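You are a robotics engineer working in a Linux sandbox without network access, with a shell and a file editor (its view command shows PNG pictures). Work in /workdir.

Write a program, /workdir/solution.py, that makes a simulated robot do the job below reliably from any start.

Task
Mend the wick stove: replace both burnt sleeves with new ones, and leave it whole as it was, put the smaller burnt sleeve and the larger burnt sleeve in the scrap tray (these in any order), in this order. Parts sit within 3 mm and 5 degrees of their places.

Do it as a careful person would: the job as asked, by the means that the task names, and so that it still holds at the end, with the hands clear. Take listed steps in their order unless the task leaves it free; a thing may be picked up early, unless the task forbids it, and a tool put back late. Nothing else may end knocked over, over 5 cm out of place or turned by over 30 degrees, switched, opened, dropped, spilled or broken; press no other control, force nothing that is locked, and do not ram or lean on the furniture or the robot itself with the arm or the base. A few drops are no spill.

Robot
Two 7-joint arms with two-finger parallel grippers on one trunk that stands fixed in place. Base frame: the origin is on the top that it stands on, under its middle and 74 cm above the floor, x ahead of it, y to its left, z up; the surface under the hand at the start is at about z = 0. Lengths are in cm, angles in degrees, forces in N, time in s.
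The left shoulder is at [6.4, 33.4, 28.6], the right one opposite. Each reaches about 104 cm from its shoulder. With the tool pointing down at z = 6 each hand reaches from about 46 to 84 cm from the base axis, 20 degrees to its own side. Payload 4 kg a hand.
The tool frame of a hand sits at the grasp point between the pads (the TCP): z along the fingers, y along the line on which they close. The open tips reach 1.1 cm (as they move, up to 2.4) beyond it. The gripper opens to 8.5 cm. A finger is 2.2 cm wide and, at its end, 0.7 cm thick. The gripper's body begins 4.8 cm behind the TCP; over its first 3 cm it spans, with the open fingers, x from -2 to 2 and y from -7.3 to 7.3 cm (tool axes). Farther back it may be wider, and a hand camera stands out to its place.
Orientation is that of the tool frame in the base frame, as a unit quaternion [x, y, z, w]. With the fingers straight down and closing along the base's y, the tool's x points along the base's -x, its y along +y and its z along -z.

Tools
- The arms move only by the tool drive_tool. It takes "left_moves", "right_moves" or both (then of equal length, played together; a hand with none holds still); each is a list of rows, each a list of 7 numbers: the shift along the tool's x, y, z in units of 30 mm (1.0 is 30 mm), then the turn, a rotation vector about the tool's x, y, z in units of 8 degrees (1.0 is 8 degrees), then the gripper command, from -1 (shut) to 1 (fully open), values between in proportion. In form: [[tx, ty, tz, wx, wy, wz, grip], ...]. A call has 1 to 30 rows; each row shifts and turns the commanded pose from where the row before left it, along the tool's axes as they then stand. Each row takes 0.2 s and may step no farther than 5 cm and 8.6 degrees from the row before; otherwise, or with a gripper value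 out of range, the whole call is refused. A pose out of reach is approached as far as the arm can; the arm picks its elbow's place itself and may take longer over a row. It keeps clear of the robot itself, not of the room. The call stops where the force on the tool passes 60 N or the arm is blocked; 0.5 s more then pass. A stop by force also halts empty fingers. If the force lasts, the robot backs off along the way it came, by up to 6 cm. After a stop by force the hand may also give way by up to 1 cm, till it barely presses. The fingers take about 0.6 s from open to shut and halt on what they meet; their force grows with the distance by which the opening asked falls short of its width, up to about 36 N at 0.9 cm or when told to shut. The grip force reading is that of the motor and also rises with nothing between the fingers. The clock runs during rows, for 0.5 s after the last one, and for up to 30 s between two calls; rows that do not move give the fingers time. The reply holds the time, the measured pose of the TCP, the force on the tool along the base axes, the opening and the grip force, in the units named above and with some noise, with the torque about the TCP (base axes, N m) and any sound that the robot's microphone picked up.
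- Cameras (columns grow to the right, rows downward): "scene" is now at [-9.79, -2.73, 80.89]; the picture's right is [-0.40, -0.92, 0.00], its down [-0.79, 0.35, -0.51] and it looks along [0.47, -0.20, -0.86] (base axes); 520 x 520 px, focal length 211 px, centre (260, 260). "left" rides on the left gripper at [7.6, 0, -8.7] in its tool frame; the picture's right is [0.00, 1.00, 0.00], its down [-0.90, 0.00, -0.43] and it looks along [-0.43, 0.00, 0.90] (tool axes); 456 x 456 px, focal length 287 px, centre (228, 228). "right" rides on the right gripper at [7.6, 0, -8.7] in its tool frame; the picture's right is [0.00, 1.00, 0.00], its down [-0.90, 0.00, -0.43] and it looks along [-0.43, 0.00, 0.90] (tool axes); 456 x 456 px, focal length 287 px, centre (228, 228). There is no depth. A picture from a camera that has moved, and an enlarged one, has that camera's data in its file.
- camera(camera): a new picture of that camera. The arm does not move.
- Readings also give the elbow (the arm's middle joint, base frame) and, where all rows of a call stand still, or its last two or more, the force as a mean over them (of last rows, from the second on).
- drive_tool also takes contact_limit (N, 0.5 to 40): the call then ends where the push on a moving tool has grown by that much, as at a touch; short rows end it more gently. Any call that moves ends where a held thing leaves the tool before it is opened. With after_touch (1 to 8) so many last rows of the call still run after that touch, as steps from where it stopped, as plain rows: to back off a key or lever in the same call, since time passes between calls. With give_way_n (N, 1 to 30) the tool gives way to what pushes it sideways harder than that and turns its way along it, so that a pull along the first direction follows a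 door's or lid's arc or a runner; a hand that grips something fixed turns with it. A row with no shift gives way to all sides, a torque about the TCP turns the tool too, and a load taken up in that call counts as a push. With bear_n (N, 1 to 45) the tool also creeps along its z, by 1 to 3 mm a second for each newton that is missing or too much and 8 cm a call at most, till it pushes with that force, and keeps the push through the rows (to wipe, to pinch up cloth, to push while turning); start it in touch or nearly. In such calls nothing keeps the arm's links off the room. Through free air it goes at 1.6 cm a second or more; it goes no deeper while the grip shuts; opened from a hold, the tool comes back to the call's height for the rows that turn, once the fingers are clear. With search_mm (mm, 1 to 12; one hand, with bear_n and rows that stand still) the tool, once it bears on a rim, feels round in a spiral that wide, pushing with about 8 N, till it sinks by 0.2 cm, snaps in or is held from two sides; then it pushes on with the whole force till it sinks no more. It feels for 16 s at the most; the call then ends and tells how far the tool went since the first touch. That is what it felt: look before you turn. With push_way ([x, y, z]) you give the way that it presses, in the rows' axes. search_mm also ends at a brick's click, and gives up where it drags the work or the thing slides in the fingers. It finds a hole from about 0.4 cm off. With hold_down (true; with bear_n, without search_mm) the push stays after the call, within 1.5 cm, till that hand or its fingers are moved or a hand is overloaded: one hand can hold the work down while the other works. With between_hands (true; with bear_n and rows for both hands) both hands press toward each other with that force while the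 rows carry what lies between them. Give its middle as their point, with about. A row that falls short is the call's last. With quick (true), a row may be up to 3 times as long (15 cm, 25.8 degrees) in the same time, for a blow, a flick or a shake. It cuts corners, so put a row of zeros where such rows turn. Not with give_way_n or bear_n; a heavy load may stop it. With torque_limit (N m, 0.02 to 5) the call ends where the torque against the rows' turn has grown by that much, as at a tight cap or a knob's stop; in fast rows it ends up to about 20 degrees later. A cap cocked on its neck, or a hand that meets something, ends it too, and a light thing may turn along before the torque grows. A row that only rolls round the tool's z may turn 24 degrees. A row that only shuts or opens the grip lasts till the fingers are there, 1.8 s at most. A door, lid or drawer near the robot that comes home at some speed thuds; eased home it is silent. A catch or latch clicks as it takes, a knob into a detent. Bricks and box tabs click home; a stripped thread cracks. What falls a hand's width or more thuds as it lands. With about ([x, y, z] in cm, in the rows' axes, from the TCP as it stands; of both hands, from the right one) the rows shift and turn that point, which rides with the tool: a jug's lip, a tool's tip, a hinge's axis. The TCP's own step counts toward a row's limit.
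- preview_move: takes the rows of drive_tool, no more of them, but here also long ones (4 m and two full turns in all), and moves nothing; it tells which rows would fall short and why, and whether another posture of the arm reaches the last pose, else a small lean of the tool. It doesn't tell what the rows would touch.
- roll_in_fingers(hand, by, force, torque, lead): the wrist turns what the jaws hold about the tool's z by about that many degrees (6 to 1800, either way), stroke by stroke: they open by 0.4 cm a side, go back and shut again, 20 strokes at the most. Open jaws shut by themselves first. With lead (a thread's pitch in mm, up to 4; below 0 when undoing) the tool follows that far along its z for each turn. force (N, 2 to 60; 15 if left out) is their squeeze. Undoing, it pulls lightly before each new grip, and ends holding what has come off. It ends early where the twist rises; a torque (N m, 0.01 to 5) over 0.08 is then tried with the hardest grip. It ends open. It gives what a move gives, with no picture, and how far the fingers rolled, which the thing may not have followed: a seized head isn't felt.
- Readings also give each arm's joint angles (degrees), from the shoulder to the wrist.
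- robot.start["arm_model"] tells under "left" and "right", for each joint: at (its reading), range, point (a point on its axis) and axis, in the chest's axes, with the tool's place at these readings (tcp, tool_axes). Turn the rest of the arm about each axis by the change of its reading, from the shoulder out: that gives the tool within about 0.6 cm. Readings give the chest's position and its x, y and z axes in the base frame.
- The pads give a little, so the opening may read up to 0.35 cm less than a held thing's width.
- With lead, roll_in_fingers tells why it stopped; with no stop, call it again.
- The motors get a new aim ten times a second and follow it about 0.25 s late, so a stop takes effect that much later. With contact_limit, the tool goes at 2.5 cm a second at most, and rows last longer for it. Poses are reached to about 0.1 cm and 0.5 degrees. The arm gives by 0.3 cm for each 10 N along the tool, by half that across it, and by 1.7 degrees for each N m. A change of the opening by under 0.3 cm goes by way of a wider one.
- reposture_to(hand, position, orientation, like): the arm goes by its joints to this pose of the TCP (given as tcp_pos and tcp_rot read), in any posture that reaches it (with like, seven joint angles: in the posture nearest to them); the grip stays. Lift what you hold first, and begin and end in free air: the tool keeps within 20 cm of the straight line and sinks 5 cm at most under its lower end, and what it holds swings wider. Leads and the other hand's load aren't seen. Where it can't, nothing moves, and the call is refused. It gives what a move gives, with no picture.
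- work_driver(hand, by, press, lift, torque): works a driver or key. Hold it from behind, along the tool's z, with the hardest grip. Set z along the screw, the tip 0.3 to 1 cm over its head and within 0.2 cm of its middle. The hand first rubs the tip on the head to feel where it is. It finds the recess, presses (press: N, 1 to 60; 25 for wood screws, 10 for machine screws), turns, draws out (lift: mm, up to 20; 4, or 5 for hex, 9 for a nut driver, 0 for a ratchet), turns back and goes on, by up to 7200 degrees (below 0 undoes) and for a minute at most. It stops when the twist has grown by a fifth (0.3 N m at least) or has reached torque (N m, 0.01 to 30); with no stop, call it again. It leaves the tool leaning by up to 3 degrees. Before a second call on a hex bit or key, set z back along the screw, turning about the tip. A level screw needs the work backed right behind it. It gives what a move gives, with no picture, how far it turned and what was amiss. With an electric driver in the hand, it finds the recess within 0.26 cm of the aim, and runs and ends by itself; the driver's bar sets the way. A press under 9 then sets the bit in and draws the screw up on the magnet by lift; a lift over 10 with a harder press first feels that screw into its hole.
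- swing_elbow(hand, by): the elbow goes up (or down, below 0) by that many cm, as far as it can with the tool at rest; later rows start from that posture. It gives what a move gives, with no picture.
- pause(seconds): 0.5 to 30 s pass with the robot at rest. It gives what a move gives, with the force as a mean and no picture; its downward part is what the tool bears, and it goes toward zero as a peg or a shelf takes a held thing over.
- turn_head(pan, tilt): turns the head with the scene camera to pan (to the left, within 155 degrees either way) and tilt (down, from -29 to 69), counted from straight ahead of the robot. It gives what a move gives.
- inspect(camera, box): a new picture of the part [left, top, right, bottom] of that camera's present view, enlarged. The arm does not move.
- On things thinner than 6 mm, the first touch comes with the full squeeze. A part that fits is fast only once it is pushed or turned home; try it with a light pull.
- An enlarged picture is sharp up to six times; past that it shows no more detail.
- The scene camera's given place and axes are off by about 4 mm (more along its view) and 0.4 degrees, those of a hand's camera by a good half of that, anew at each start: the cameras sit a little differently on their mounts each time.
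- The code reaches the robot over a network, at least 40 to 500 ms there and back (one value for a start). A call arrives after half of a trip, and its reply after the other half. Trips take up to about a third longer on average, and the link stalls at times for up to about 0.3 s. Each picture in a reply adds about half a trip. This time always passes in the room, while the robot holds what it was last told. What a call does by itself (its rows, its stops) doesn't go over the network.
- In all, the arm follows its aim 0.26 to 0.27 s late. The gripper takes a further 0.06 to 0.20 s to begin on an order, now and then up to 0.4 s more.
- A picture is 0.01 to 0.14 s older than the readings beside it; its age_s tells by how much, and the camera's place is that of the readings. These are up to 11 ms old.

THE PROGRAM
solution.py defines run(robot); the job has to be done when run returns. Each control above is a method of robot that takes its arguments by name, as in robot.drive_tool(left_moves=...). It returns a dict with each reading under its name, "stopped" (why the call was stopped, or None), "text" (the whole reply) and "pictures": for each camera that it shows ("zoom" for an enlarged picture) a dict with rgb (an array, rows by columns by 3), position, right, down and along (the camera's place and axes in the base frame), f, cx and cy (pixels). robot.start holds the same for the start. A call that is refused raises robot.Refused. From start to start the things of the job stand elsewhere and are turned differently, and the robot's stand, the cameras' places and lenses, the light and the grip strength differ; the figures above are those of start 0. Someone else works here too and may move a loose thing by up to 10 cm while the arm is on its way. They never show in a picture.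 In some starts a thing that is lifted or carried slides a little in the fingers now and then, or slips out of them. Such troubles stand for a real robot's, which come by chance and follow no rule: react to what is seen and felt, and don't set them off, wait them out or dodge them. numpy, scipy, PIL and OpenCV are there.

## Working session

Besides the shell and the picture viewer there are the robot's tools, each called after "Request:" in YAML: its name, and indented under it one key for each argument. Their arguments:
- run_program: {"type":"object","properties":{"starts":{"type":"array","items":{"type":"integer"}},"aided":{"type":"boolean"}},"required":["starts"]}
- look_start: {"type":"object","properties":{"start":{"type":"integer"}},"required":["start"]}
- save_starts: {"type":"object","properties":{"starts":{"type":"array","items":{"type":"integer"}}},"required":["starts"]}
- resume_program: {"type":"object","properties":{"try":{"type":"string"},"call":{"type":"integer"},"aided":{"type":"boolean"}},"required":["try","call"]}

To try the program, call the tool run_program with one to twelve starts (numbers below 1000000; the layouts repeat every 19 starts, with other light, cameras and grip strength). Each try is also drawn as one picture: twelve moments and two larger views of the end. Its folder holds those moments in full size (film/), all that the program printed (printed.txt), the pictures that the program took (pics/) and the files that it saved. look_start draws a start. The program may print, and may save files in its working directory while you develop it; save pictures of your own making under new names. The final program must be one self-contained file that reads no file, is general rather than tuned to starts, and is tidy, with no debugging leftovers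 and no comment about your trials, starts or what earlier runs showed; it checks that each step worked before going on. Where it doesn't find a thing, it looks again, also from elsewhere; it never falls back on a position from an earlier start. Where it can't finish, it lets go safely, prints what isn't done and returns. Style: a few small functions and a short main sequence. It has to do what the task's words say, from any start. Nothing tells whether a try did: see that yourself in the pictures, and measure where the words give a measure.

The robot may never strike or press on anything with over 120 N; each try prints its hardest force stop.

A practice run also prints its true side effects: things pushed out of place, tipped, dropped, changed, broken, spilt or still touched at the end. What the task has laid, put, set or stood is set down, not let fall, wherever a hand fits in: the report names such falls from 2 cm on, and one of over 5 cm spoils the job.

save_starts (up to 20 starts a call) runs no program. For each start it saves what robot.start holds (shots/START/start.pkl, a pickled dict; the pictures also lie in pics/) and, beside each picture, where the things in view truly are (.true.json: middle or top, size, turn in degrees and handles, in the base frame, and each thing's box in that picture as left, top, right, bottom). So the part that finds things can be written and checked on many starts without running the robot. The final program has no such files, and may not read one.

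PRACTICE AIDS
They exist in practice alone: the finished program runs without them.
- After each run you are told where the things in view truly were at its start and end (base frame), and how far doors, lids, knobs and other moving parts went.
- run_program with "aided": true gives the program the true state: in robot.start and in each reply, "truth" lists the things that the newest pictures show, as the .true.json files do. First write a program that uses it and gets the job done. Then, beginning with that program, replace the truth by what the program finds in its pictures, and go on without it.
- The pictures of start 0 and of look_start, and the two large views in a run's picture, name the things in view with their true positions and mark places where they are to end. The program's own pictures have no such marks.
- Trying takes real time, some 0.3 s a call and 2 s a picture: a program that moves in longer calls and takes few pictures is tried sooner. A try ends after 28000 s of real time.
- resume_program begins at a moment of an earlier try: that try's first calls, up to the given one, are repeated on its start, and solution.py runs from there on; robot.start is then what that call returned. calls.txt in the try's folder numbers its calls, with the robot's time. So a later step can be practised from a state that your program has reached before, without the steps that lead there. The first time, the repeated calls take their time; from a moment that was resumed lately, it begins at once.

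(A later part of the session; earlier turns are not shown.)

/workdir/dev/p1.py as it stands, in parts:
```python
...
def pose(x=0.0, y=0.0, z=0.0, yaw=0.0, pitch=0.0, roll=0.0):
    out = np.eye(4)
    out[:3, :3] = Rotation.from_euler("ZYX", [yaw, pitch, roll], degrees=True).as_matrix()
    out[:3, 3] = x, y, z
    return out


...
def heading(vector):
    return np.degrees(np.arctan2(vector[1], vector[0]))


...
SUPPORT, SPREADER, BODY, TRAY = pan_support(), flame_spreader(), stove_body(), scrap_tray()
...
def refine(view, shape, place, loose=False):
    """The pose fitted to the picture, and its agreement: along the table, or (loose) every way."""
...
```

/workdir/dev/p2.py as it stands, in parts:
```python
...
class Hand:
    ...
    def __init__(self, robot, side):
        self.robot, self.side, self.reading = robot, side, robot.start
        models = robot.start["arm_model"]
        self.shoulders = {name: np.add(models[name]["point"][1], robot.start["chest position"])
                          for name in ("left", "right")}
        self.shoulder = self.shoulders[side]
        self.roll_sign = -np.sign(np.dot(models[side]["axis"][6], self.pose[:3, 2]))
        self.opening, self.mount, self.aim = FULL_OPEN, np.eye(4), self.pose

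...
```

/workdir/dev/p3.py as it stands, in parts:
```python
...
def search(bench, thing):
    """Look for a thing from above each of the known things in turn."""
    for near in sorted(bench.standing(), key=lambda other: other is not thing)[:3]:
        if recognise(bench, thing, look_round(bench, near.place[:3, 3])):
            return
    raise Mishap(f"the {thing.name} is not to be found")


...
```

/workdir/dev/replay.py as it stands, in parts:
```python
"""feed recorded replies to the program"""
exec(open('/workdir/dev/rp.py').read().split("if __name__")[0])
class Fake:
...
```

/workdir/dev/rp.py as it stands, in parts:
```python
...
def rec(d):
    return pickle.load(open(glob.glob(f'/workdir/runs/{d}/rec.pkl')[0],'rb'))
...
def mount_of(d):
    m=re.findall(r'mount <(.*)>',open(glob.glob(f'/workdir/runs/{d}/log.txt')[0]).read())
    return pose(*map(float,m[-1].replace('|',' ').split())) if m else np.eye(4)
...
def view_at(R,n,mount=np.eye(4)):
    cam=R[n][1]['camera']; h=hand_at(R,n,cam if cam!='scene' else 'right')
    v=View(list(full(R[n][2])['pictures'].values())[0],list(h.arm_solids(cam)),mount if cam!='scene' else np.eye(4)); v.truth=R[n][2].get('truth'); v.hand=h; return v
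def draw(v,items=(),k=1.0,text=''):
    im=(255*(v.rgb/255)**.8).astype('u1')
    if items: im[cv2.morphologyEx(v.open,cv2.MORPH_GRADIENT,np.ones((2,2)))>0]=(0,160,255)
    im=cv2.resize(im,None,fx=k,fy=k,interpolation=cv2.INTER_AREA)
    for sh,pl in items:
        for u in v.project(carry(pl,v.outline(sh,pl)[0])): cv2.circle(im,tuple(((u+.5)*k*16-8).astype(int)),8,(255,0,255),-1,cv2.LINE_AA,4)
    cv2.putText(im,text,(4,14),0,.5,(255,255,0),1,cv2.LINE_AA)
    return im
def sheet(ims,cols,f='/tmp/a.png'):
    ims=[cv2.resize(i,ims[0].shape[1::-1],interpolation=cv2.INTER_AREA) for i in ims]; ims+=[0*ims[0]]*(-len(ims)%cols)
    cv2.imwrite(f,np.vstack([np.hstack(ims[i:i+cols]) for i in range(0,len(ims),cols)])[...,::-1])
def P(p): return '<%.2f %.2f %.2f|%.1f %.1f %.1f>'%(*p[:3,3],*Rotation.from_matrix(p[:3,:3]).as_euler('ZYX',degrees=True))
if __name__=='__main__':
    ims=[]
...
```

```bash
cd /workdir; f(){ awk -v a="#$2 " -v b="#$3 " 'index($0,a){p=1} p{print} index($0,b){exit}' runs/$1/log.txt | sed 's/^ *//; s/drive //; s/the commanded pose is now the measured one//' | grep -v camera | cut -c1-${4:-330}; }; declare -f f > dev/f.sh; f 009_start18 41 50; echo; f 009_start18 72 80; echo; f 009_start4 204 206 600; echo; f 009_start6 229 240 110; echo; grep -h check_hold runs/009_start10/log.txt | cut -c1-130 | sed 's/.*None//'; python3 dev/rp.py 009_start18 46 75 80 009_start6 229 239 009_start4 197 009_start10 48 99
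```

```text
#41 t 124.7 <39.03 37.24 19.98|14.7 0.1 0.0> F [0.4, -0.1, 0.0] gap 3.43 J7 -3.9 3.5
#42 t 125.9 <39.00 37.35 20.13|14.7 0.0 0.0> F [1.2, 0.1, 0.6] gap 3.43 J7 -3.7 
#43 t 127.5 <39.00 37.34 20.12|14.9 0.0 0.0> F [0.2, 0.6, 0.3] gap 1.34 J7 -4.0 
#44 t 129.3 <39.08 37.30 21.70|14.9 0.0 0.0> F [0.0, -0.3, -0.3] gap 1.34 J7 -4.5 10
< check_hold None flame spreader <-0.03 -0.11 -3.84|0.0 0.6 1.0> 0.83 err [ 0.1  -0.13  0.11] tilt 1
> set_aside  flame spreader
< free_place <42.00 58.00 0.00|0.0 0.0 0.0> 
> travel  <41.94 58.17 6.84|15.0 -0.6 179.0>
#46 t 134.3 <42.11 58.20 6.98|15.1 -0.6 -0.7> F [-0.4, -0.4, 0.9] gap 0.0 J7 35.8 
MISHAP the flame spreader is not in the fingers
> recover 
#47 t 135.2 <42.12 58.20 6.99|15.1 -0.6 -0.7> F [1.2, -0.4, 0.0] gap 0.0 J7 35.7  !! stopped in row 1 (left hand): the held thing left the tool; 
#48 t 136.8 <42.12 58.20 6.98|15.1 -0.6 -0.7> F [-0.1, -0.5, 0.1] gap 2.0 J7 35.7 
#49 t 139.0 <42.07 58.10 15.14|15.1 -0.6 -0.7> F [0.1, 1.4, -0.1] gap 2.0 J7 31.9 
> pick  flame spreader
> travel  <42.17 58.06 14.00|30.0 0.0 180.0>
#50 t 141.5 <42.23 58.17 13.98|29.5 -0.2 -0.3> F [0.4, -0.2, 0.0] gap 8.5 J7 19.2 

#72 t 177.7 <38.97 37.21 13.29|14.5 0.0 0.0> F [0.3, 0.8, -0.4] gap 8.04 J7 0.6 3.5
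#73 t 179.8 <38.97 37.23 13.32|14.6 -0.0 0.2> F [0.0, 2.6, 0.5] gap 5.96 J7 0.2 
#74 t 181.7 <39.02 37.23 14.87|14.6 -0.1 -0.0> F [-0.1, 0.5, -0.7] gap 5.91 J7 -0.4 10
< check_hold None larger burnt sleeve <0.04 -0.12 -4.82|0.4 -0.8 -0.3> 0.66 err [ 0.04 -0.07 -0.05] tilt 1
> set_aside  larger burnt sleeve
< free_place <54.00 52.00 0.00|0.0 0.0 0.0> 
> travel  <54.01 52.10 7.82|14.6 0.8 -179.7>
#76 t 185.2 <43.57 41.96 27.46|14.6 0.7 0.1> F [-1.1, 0.0, -1.8] gap 0.0 J7 3.6  !! stopped in row 9 (left hand): the held thing left the tool; 
MISHAP the arm was stopped on its way
> recover 
#77 t 186.4 <43.54 41.87 27.56|14.5 0.6 -0.0> F [-0.1, -0.1, 0.7] gap 0.0 J7 3.6 
#78 t 187.8 <43.54 41.87 27.55|14.5 0.6 -0.0> F [0.7, -0.3, 0.3] gap 1.98 J7 3.6 
#79 t 190.0 <43.53 41.74 35.53|14.5 0.6 -0.0> F [0.0, -0.1, 0.0] gap 1.98 J7 2.3 
> pick  larger burnt sleeve
> travel  <43.56 41.75 14.80|75.0 0.0 180.0>
#80 t 195.3 <43.53 41.68 14.61|75.0 0.1 0.1> F [0.6, -0.3, 0.3] gap 8.47 J7 -48.7 

#204 t 433.2 <36.88 -35.31 16.01|-31.1 1.2 -0.3> F [-0.2, 0.7, -1.2] gap 6.03 J7 15.7 
< spot 0.04 <36.84 -35.31 0.40|-31.3 0.0 0.0> 0.84 err [ 0.04 -0.01 -0.  ] tilt 0
> transfer  larger burnt sleeve scrap
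> pick  larger burnt sleeve
> travel  <64.13 -58.98 14.80|-60.0 0.0 180.0>
#206 t 437.9 <60.47 -55.84 14.82|-56.1 0.1 -0.2> F [-0.8, 0.3, 0.1] gap 8.53 J7 5.5  !! right hand out of reach, approached as far as the arm can: row 13 (row 13: joint 1 at its end (1 is at the shoulder); short by 1.8 cm and 2.0 degrees)

#229 t 441.7 <26.86 -30.11 8.22|-24.3 3.6 -2.8> F [-1.1, -1.0, -0.5] gap 5.99 J7 -114.5 
< check_hold None larger burnt sleeve <-0.06 0.03 -4.83|0.2 0.2 0.2> 0.83 err [ 0.02 -0.   -0.  ] tilt 5
#231 t 443.2 <26.91 -30.28 8.31|-24.2 -0.0 -0.2> F [0.2, 0.3, -1.0] gap 5.99 J7 -118.4 
> lower  <26.95 -30.33 5.23|-24.3 -0.2 179.8>
#232 t 444.4 <27.16 -30.29 7.44|-24.2 -0.0 -0.2> F [0.2, 0.6, -0.4] gap 5.99 J7 -117.4 3.5 !! right hand out o
#233 t 445.7 <27.21 -30.35 6.78|-24.7 0.1 -0.2> F [0.8, -0.4, -0.6] gap 5.99 J7 -119.8 3.5
#234 t 446.5 <27.22 -30.35 6.78|-24.8 0.1 -0.2> F [0.6, 0.6, -0.6] gap 5.99 J7 -119.8  !! right hand out of re
#235 t 448.4 <27.38 -30.24 5.82|-24.2 0.6 -0.7> F [0.2, 0.0, -0.2] gap 5.99 J7 -121.7 3.5 !! right hand out of
#236 t 449.6 <27.48 -30.27 5.47|-24.2 0.6 -0.7> F [0.3, 0.2, -1.1] gap 5.99 J7 -122.5 7 !! right hand out of r
< lower True 
#237 t 451.0 <27.47 -30.27 5.47|-24.2 0.6 -0.7> F [0.1, 0.2, -0.6] gap 8.01 J7 -122.5 
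#238 t 453.2 <27.55 -30.33 14.34|-24.2 0.4 -0.7> F [0.9, 0.3, -0.1] gap 8.01 J7 -107.8 
< spot 0.39 <27.31 -30.28 0.40|-24.2 0.0 0.0> 0.81 err [ 0.11  0.02 -0.  ] tilt 0
MISHAP the larger burnt sleeve does not stand where it was put
> recover 
#240 t 454.7 <27.53 -30.30 14.39|-24.2 0.6 -0.7> F [0.4, -0.3, -0.2] gap 8.49 J7 -107.6 

 pan support <-3.10 0.05 -2.68|-0.1 0.3 -0.1> 0.67 err [-0.67 -0.65 -0.05] tilt 0
 pan support <-3.14 0.02 -2.67|-0.1 0.3 -0.0> 0.76 err [-0.74 -0.64 -0.01] tilt 0
 flame spreader <0.04 0.06 -4.00|0.0 1.1 1.8> 0.77 err [-0.    0.06 -0.02] tilt 0
 flame spreader <-0.00 0.04 -4.47|0.0 1.0 1.2> 0.81 err [-0.11  0.05 -0.07] tilt 2
 flame spreader <0.02 0.03 -4.47|0.0 1.1 1.6> 0.82 err [-0.12 -0.   -0.14] tilt 2
 larger burnt sleeve <0.02 0.04 -4.92|-0.1 -1.0 -0.1> 0.77 err [-0.01  0.11  0.02] tilt 0
 larger burnt sleeve <-0.03 -0.00 -5.42|-0.1 0.3 -0.0> 0.90 err [-0.11 -0.    0.02] tilt 1
 larger burnt sleeve <-0.04 0.04 -5.44|-0.1 0.4 0.0> 0.91 err [-0.09  0.03  0.02] tilt 0
 smaller burnt sleeve <0.01 0.00 -6.29|0.4 -0.1 -0.0> 0.78 err [-0.02  0.04  0.05] tilt 0
 smaller burnt sleeve <-0.04 0.03 -6.34|0.4 -0.1 0.1> 0.88 err [-0.07  0.03 -0.07] tilt 0
 smaller new sleeve <-0.03 0.01 -6.34|0.0 0.2 -0.3> 0.74 err [-0.01  0.07  0.03] tilt 0
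 smaller new sleeve <-0.02 0.02 -7.35|0.0 0.5 -0.1> 0.76 err [-0.02 -0.02  0.05] tilt 0
 smaller new sleeve <-0.02 0.01 -7.33|0.0 0.5 -0.2> 0.76 err [-0.02 -0.02  0.02] tilt 0
 larger new sleeve <0.04 0.05 -4.86|-0.1 -0.4 0.3> 0.72 err [0.01 0.02 0.02] tilt 0
 larger new sleeve <0.04 0.06 -4.82|-0.1 -0.5 0.3> 0.80 err [-0.    0.03 -0.01] tilt 0
 flame spreader <-0.05 0.04 -4.04|0.0 0.7 0.1> 0.76 err [-0.01  0.09 -0.07] tilt 0
 flame spreader <-0.07 0.02 -4.49|0.0 1.4 0.0> 0.69 err [-0.05 -0.02  0.  ] tilt 0
 flame spreader <-0.10 0.03 -4.57|-0.0 1.9 -0.4> 0.70 err [-0.03  0.07 -0.04] tilt 1
 pan support <-3.13 0.06 -2.73|0.1 0.1 -0.2> 0.71 err [-0.75 -0.59  0.04] tilt 0
 pan support <-3.08 0.04 -2.98|-0.2 -3.5 0.0> 0.68 err [-0.68 -0.69 -0.02] tilt 4
 smaller burnt sleeve <-0.01 -0.02 -6.45|-0.2 0.1 -0.2> 0.86 err [-0.06  0.04 -0.06] tilt 0
 smaller burnt sleeve <-0.06 -0.04 -6.46|-0.2 0.2 -0.2> 0.84 err [-0.03 -0.    0.01] tilt 0
 larger burnt sleeve <0.05 -0.00 -4.82|-0.1 -0.1 0.1> 0.89 err [-0.06 -0.01 -0.02] tilt 0
 larger burnt sleeve <0.03 0.01 -4.86|-0.1 -0.2 0.0> 0.87 err [-0.01  0.02 -0.05] tilt 0
```

View /tmp/a.png

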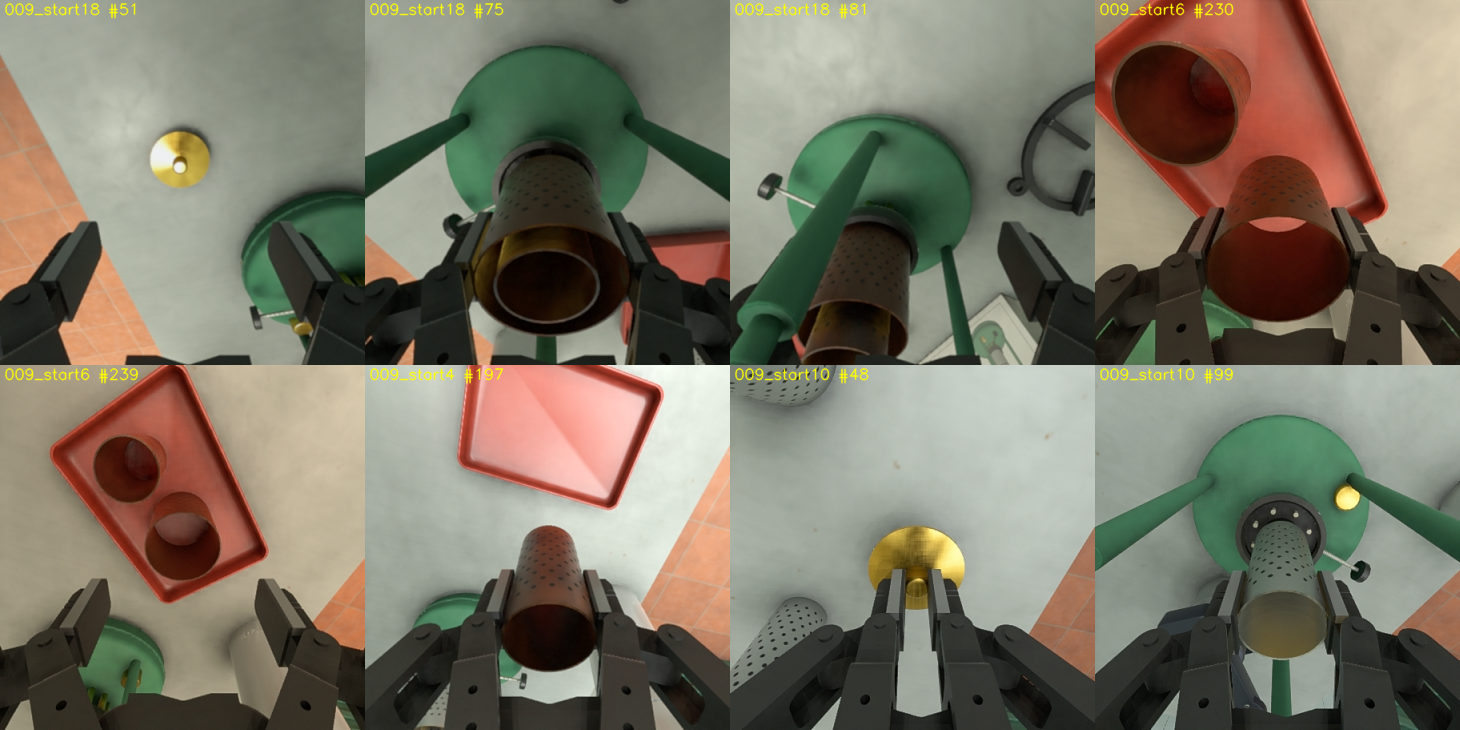

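```bash
cd /workdir; cat > /tmp/m.py <<'E'
exec(open('/workdir/dev/rp.py').read().split("if __name")[0])
R=rec('009_start4'); print(R[0][2]['arm_model']['right']['range'], R[0][2]['arm_model']['left']['range'])
last=None
for n,r in enumerate(R):
    o=r[2]
    if 'clock' in o:
        p=np.array(o['right_tcp_pos'])
        if last is None or norm((p-last)[:2])>12: print(n,p.round().astype(int),np.round(o['right_joint angles']).astype(int),np.round(o['right_elbow']).astype(int)); last=p
from collections import Counter
C=Counter()
for d in glob.glob('runs/00[89]*'):
    for l in open(d+'/log.txt'):
        if '!!' in l: C[d[5:]+re.sub(r'row \d+|rows? [\d, -]+|\d+\.\d+','',l.split('!!',1)[1]).strip()[-150:]]+=1
for k,v in C.items(): print(v,k)
E
python3 /tmp/m.py
```

```text
[[-175.0, 175.0], [-126.0, 126.0], [-175.0, 175.0], [2.0, 145.0], [-175.0, 175.0], [-117.0, 117.0], [-175.0, 175.0]] [[-175.0, 175.0], [-126.0, 126.0], [-175.0, 175.0], [2.0, 145.0], [-175.0, 175.0], [-117.0, 117.0], [-175.0, 175.0]]
0 [ 29 -36  42] [ -70  -16  -42   94  -11   98 -152] [  1 -22  69]
3 [16 -4 40] [-30 -13 -81  90 -13  93 -88] [ -3 -29  70]
11 [ 31 -29  44] [ 24  -8  13  90   2  98 113] [  0 -36  70]
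18 [ 15 -11  32] [ 26 -11 -33 112  -6  78 -72] [ -1 -38  70]
30 [ 52 -55   6] [-25  43   0  94   0  43  -5] [ 32 -45  59]
40 [ 12 -10  30] [ 39 -10 -29 115  -5  74 -81] [  1 -38  70]
48 [ 51 -33   7] [ -3  37  -5 104   6  39 -21] [ 31 -35  62]
56 [ 12 -11  23] [ 41  -5 -31 125  -3  59 -86] [  3 -36  70]
68 [ 55 -51  10] [-24  42  -7  86   7  53  -1] [ 31 -45  60]
78 [ 64 -59  14] [-27  53  -8  54   7  73   6] [ 36 -49  54]
80 [ 12 -10  25] [ 30  -7 -39 122  -5  64 -82] [  2 -36  70]
92 [ 43 -25   9] [  0  29 -17 116  13  37 -10] [ 26 -34  65]
113 [ 14 -18  29] [  8 -24 -32 124 -12  77  70] [-11 -36  67]
122 [ 61 -39  15] [-18  43 -21  77  16  64 -20] [ 33 -42  60]
133 [ 14 -18  27] [-19 -32 -41 126 -21  80  91] [-16 -27  64]
144 [ 51 -33  14] [-140  -55 -100   98  -56   78   36] [ 32 -10  53]
152 [ 5 -9 34] [ -9 -35 -53 107 -27  95 -57] [-18 -30  63]
165 [ 52 -55  13] [-175  -49 -120   88  -44   69   33] [ 38 -29  56]
175 [ 14 -10  25] [-46 -49 -55 121 -39  92 -16] [-17 -11  55]
188 [ 43 -25  16] [-124  -35 -111  110  -37   62   -1] [ 19 -12  63]
196 [ 26 -33  20] [-84 -20 -62 133 -21  59   5] [  3 -18  68]
206 [ 60 -56  15] [-175  -70  -91   65  -71   97    6] [ 46 -28  42]
2 009_start18stopped in  (left hand): the held thing left the tool; the commanded pose is now the measured one
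1 008_start1right hand out of reach, approached as far as the arm can:  (: joint 6 at its end (1 is at the shoulder); short by  cm and  degrees)
1 008_start2heard: thud !! stopped in  (right hand): the held thing left the tool; the commanded pose is now the measured one
6 009_start4right hand out of reach, approached as far as the arm can:  (: joint 1 at its end (1 is at the shoulder); short by  cm and  degrees)
7 009_start6right hand out of reach, approached as far as the arm can:  (: joint 4 at its end (1 is at the shoulder); short by  cm and  degrees)
```

```bash
cd /workdir; cat > /tmp/m.py <<'E'
exec(open('/workdir/dev/rp.py').read().split("if __name")[0])
from collections import defaultdict
D=defaultdict(list); ims=[]
for d in sorted(glob.glob('runs/00[89]*')):
    d=d[5:]
    if d.endswith('18'): continue
    R=rec(d); M=mount_of(d); act=None; after=False
    for l in open(f'runs/{d}/log.txt'):
        if '> put_together' in l: cal=np.array(l.split('<')[1].replace('|',' ').split()[:4],float)[[0,1,3]]-[12,-10.6,-15]
        if '> fit_in' in l: act=l.split('fit_in')[1].strip(); after=False
        if '> pick' in l: act=None
        if '> lower' in l: after=True
        m=re.search(r'#(\d+) camera r',l)
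        if m and act:
            v=view_at(R,int(m[1]),M); s,p=refine(v,BODY,pose(12,-10.6,0,-15))
            k='after' if after else 'hover' if norm(v.hand.pose[:2,3]-[12,-10.6])<3.6 else 'peer'
            D[act,k].append([s,p[0,3]-12,p[1,3]+10.6,heading(p[:,0])+15])
            if d=='009_start7' and k!='peer': ims.append(draw(v,[(BODY,p)],.85))
    D['cal',''].append([0,*cal])
for k in D: a=np.array(D[k]); print(k,len(a),a[:,0].min().round(2),a.mean(0).round(2),a.std(0)[1:].round(2))
sheet(ims,4)
E
python3 /tmp/m.py
```

```text
('smaller new sleeve', 'peer') 9 0.64 [0.67 0.03 0.02 0.  ] [0.05 0.03 0.13]
('smaller new sleeve', 'hover') 11 0.44 [0.47 0.02 0.01 0.1 ] [0.04 0.02 0.23]
('smaller new sleeve', 'after') 9 0.52 [0.55 0.02 0.01 0.04] [0.04 0.03 0.16]
('larger new sleeve', 'peer') 9 0.61 [0.63 0.03 0.02 0.02] [0.05 0.03 0.12]
('larger new sleeve', 'hover') 9 0.45 [ 0.47  0.02 -0.    0.02] [0.04 0.02 0.15]
('larger new sleeve', 'after') 9 0.47 [0.49 0.02 0.   0.01] [0.03 0.03 0.14]
('flame spreader', 'peer') 9 0.69 [ 0.71  0.03 -0.    0.01] [0.04 0.04 0.13]
('flame spreader', 'hover') 10 0.47 [0.49 0.01 0.   0.05] [0.04 0.03 0.12]
('flame spreader', 'after') 9 0.53 [ 0.55  0.01 -0.01 -0.02] [0.04 0.02 0.1 ]
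('pan support', 'peer') 9 0.61 [ 0.63  0.03  0.01 -0.01] [0.05 0.05 0.13]
('pan support', 'hover') 9 0.39 [0.41 0.02 0.   0.04] [0.04 0.03 0.14]
('pan support', 'after') 9 0.36 [ 0.39 -0.01 -0.   -0.09] [0.05 0.04 0.37]
('cal', '') 11 0.0 [ 0.    0.03 -0.01  0.01] [0.03 0.03 0.14]
```

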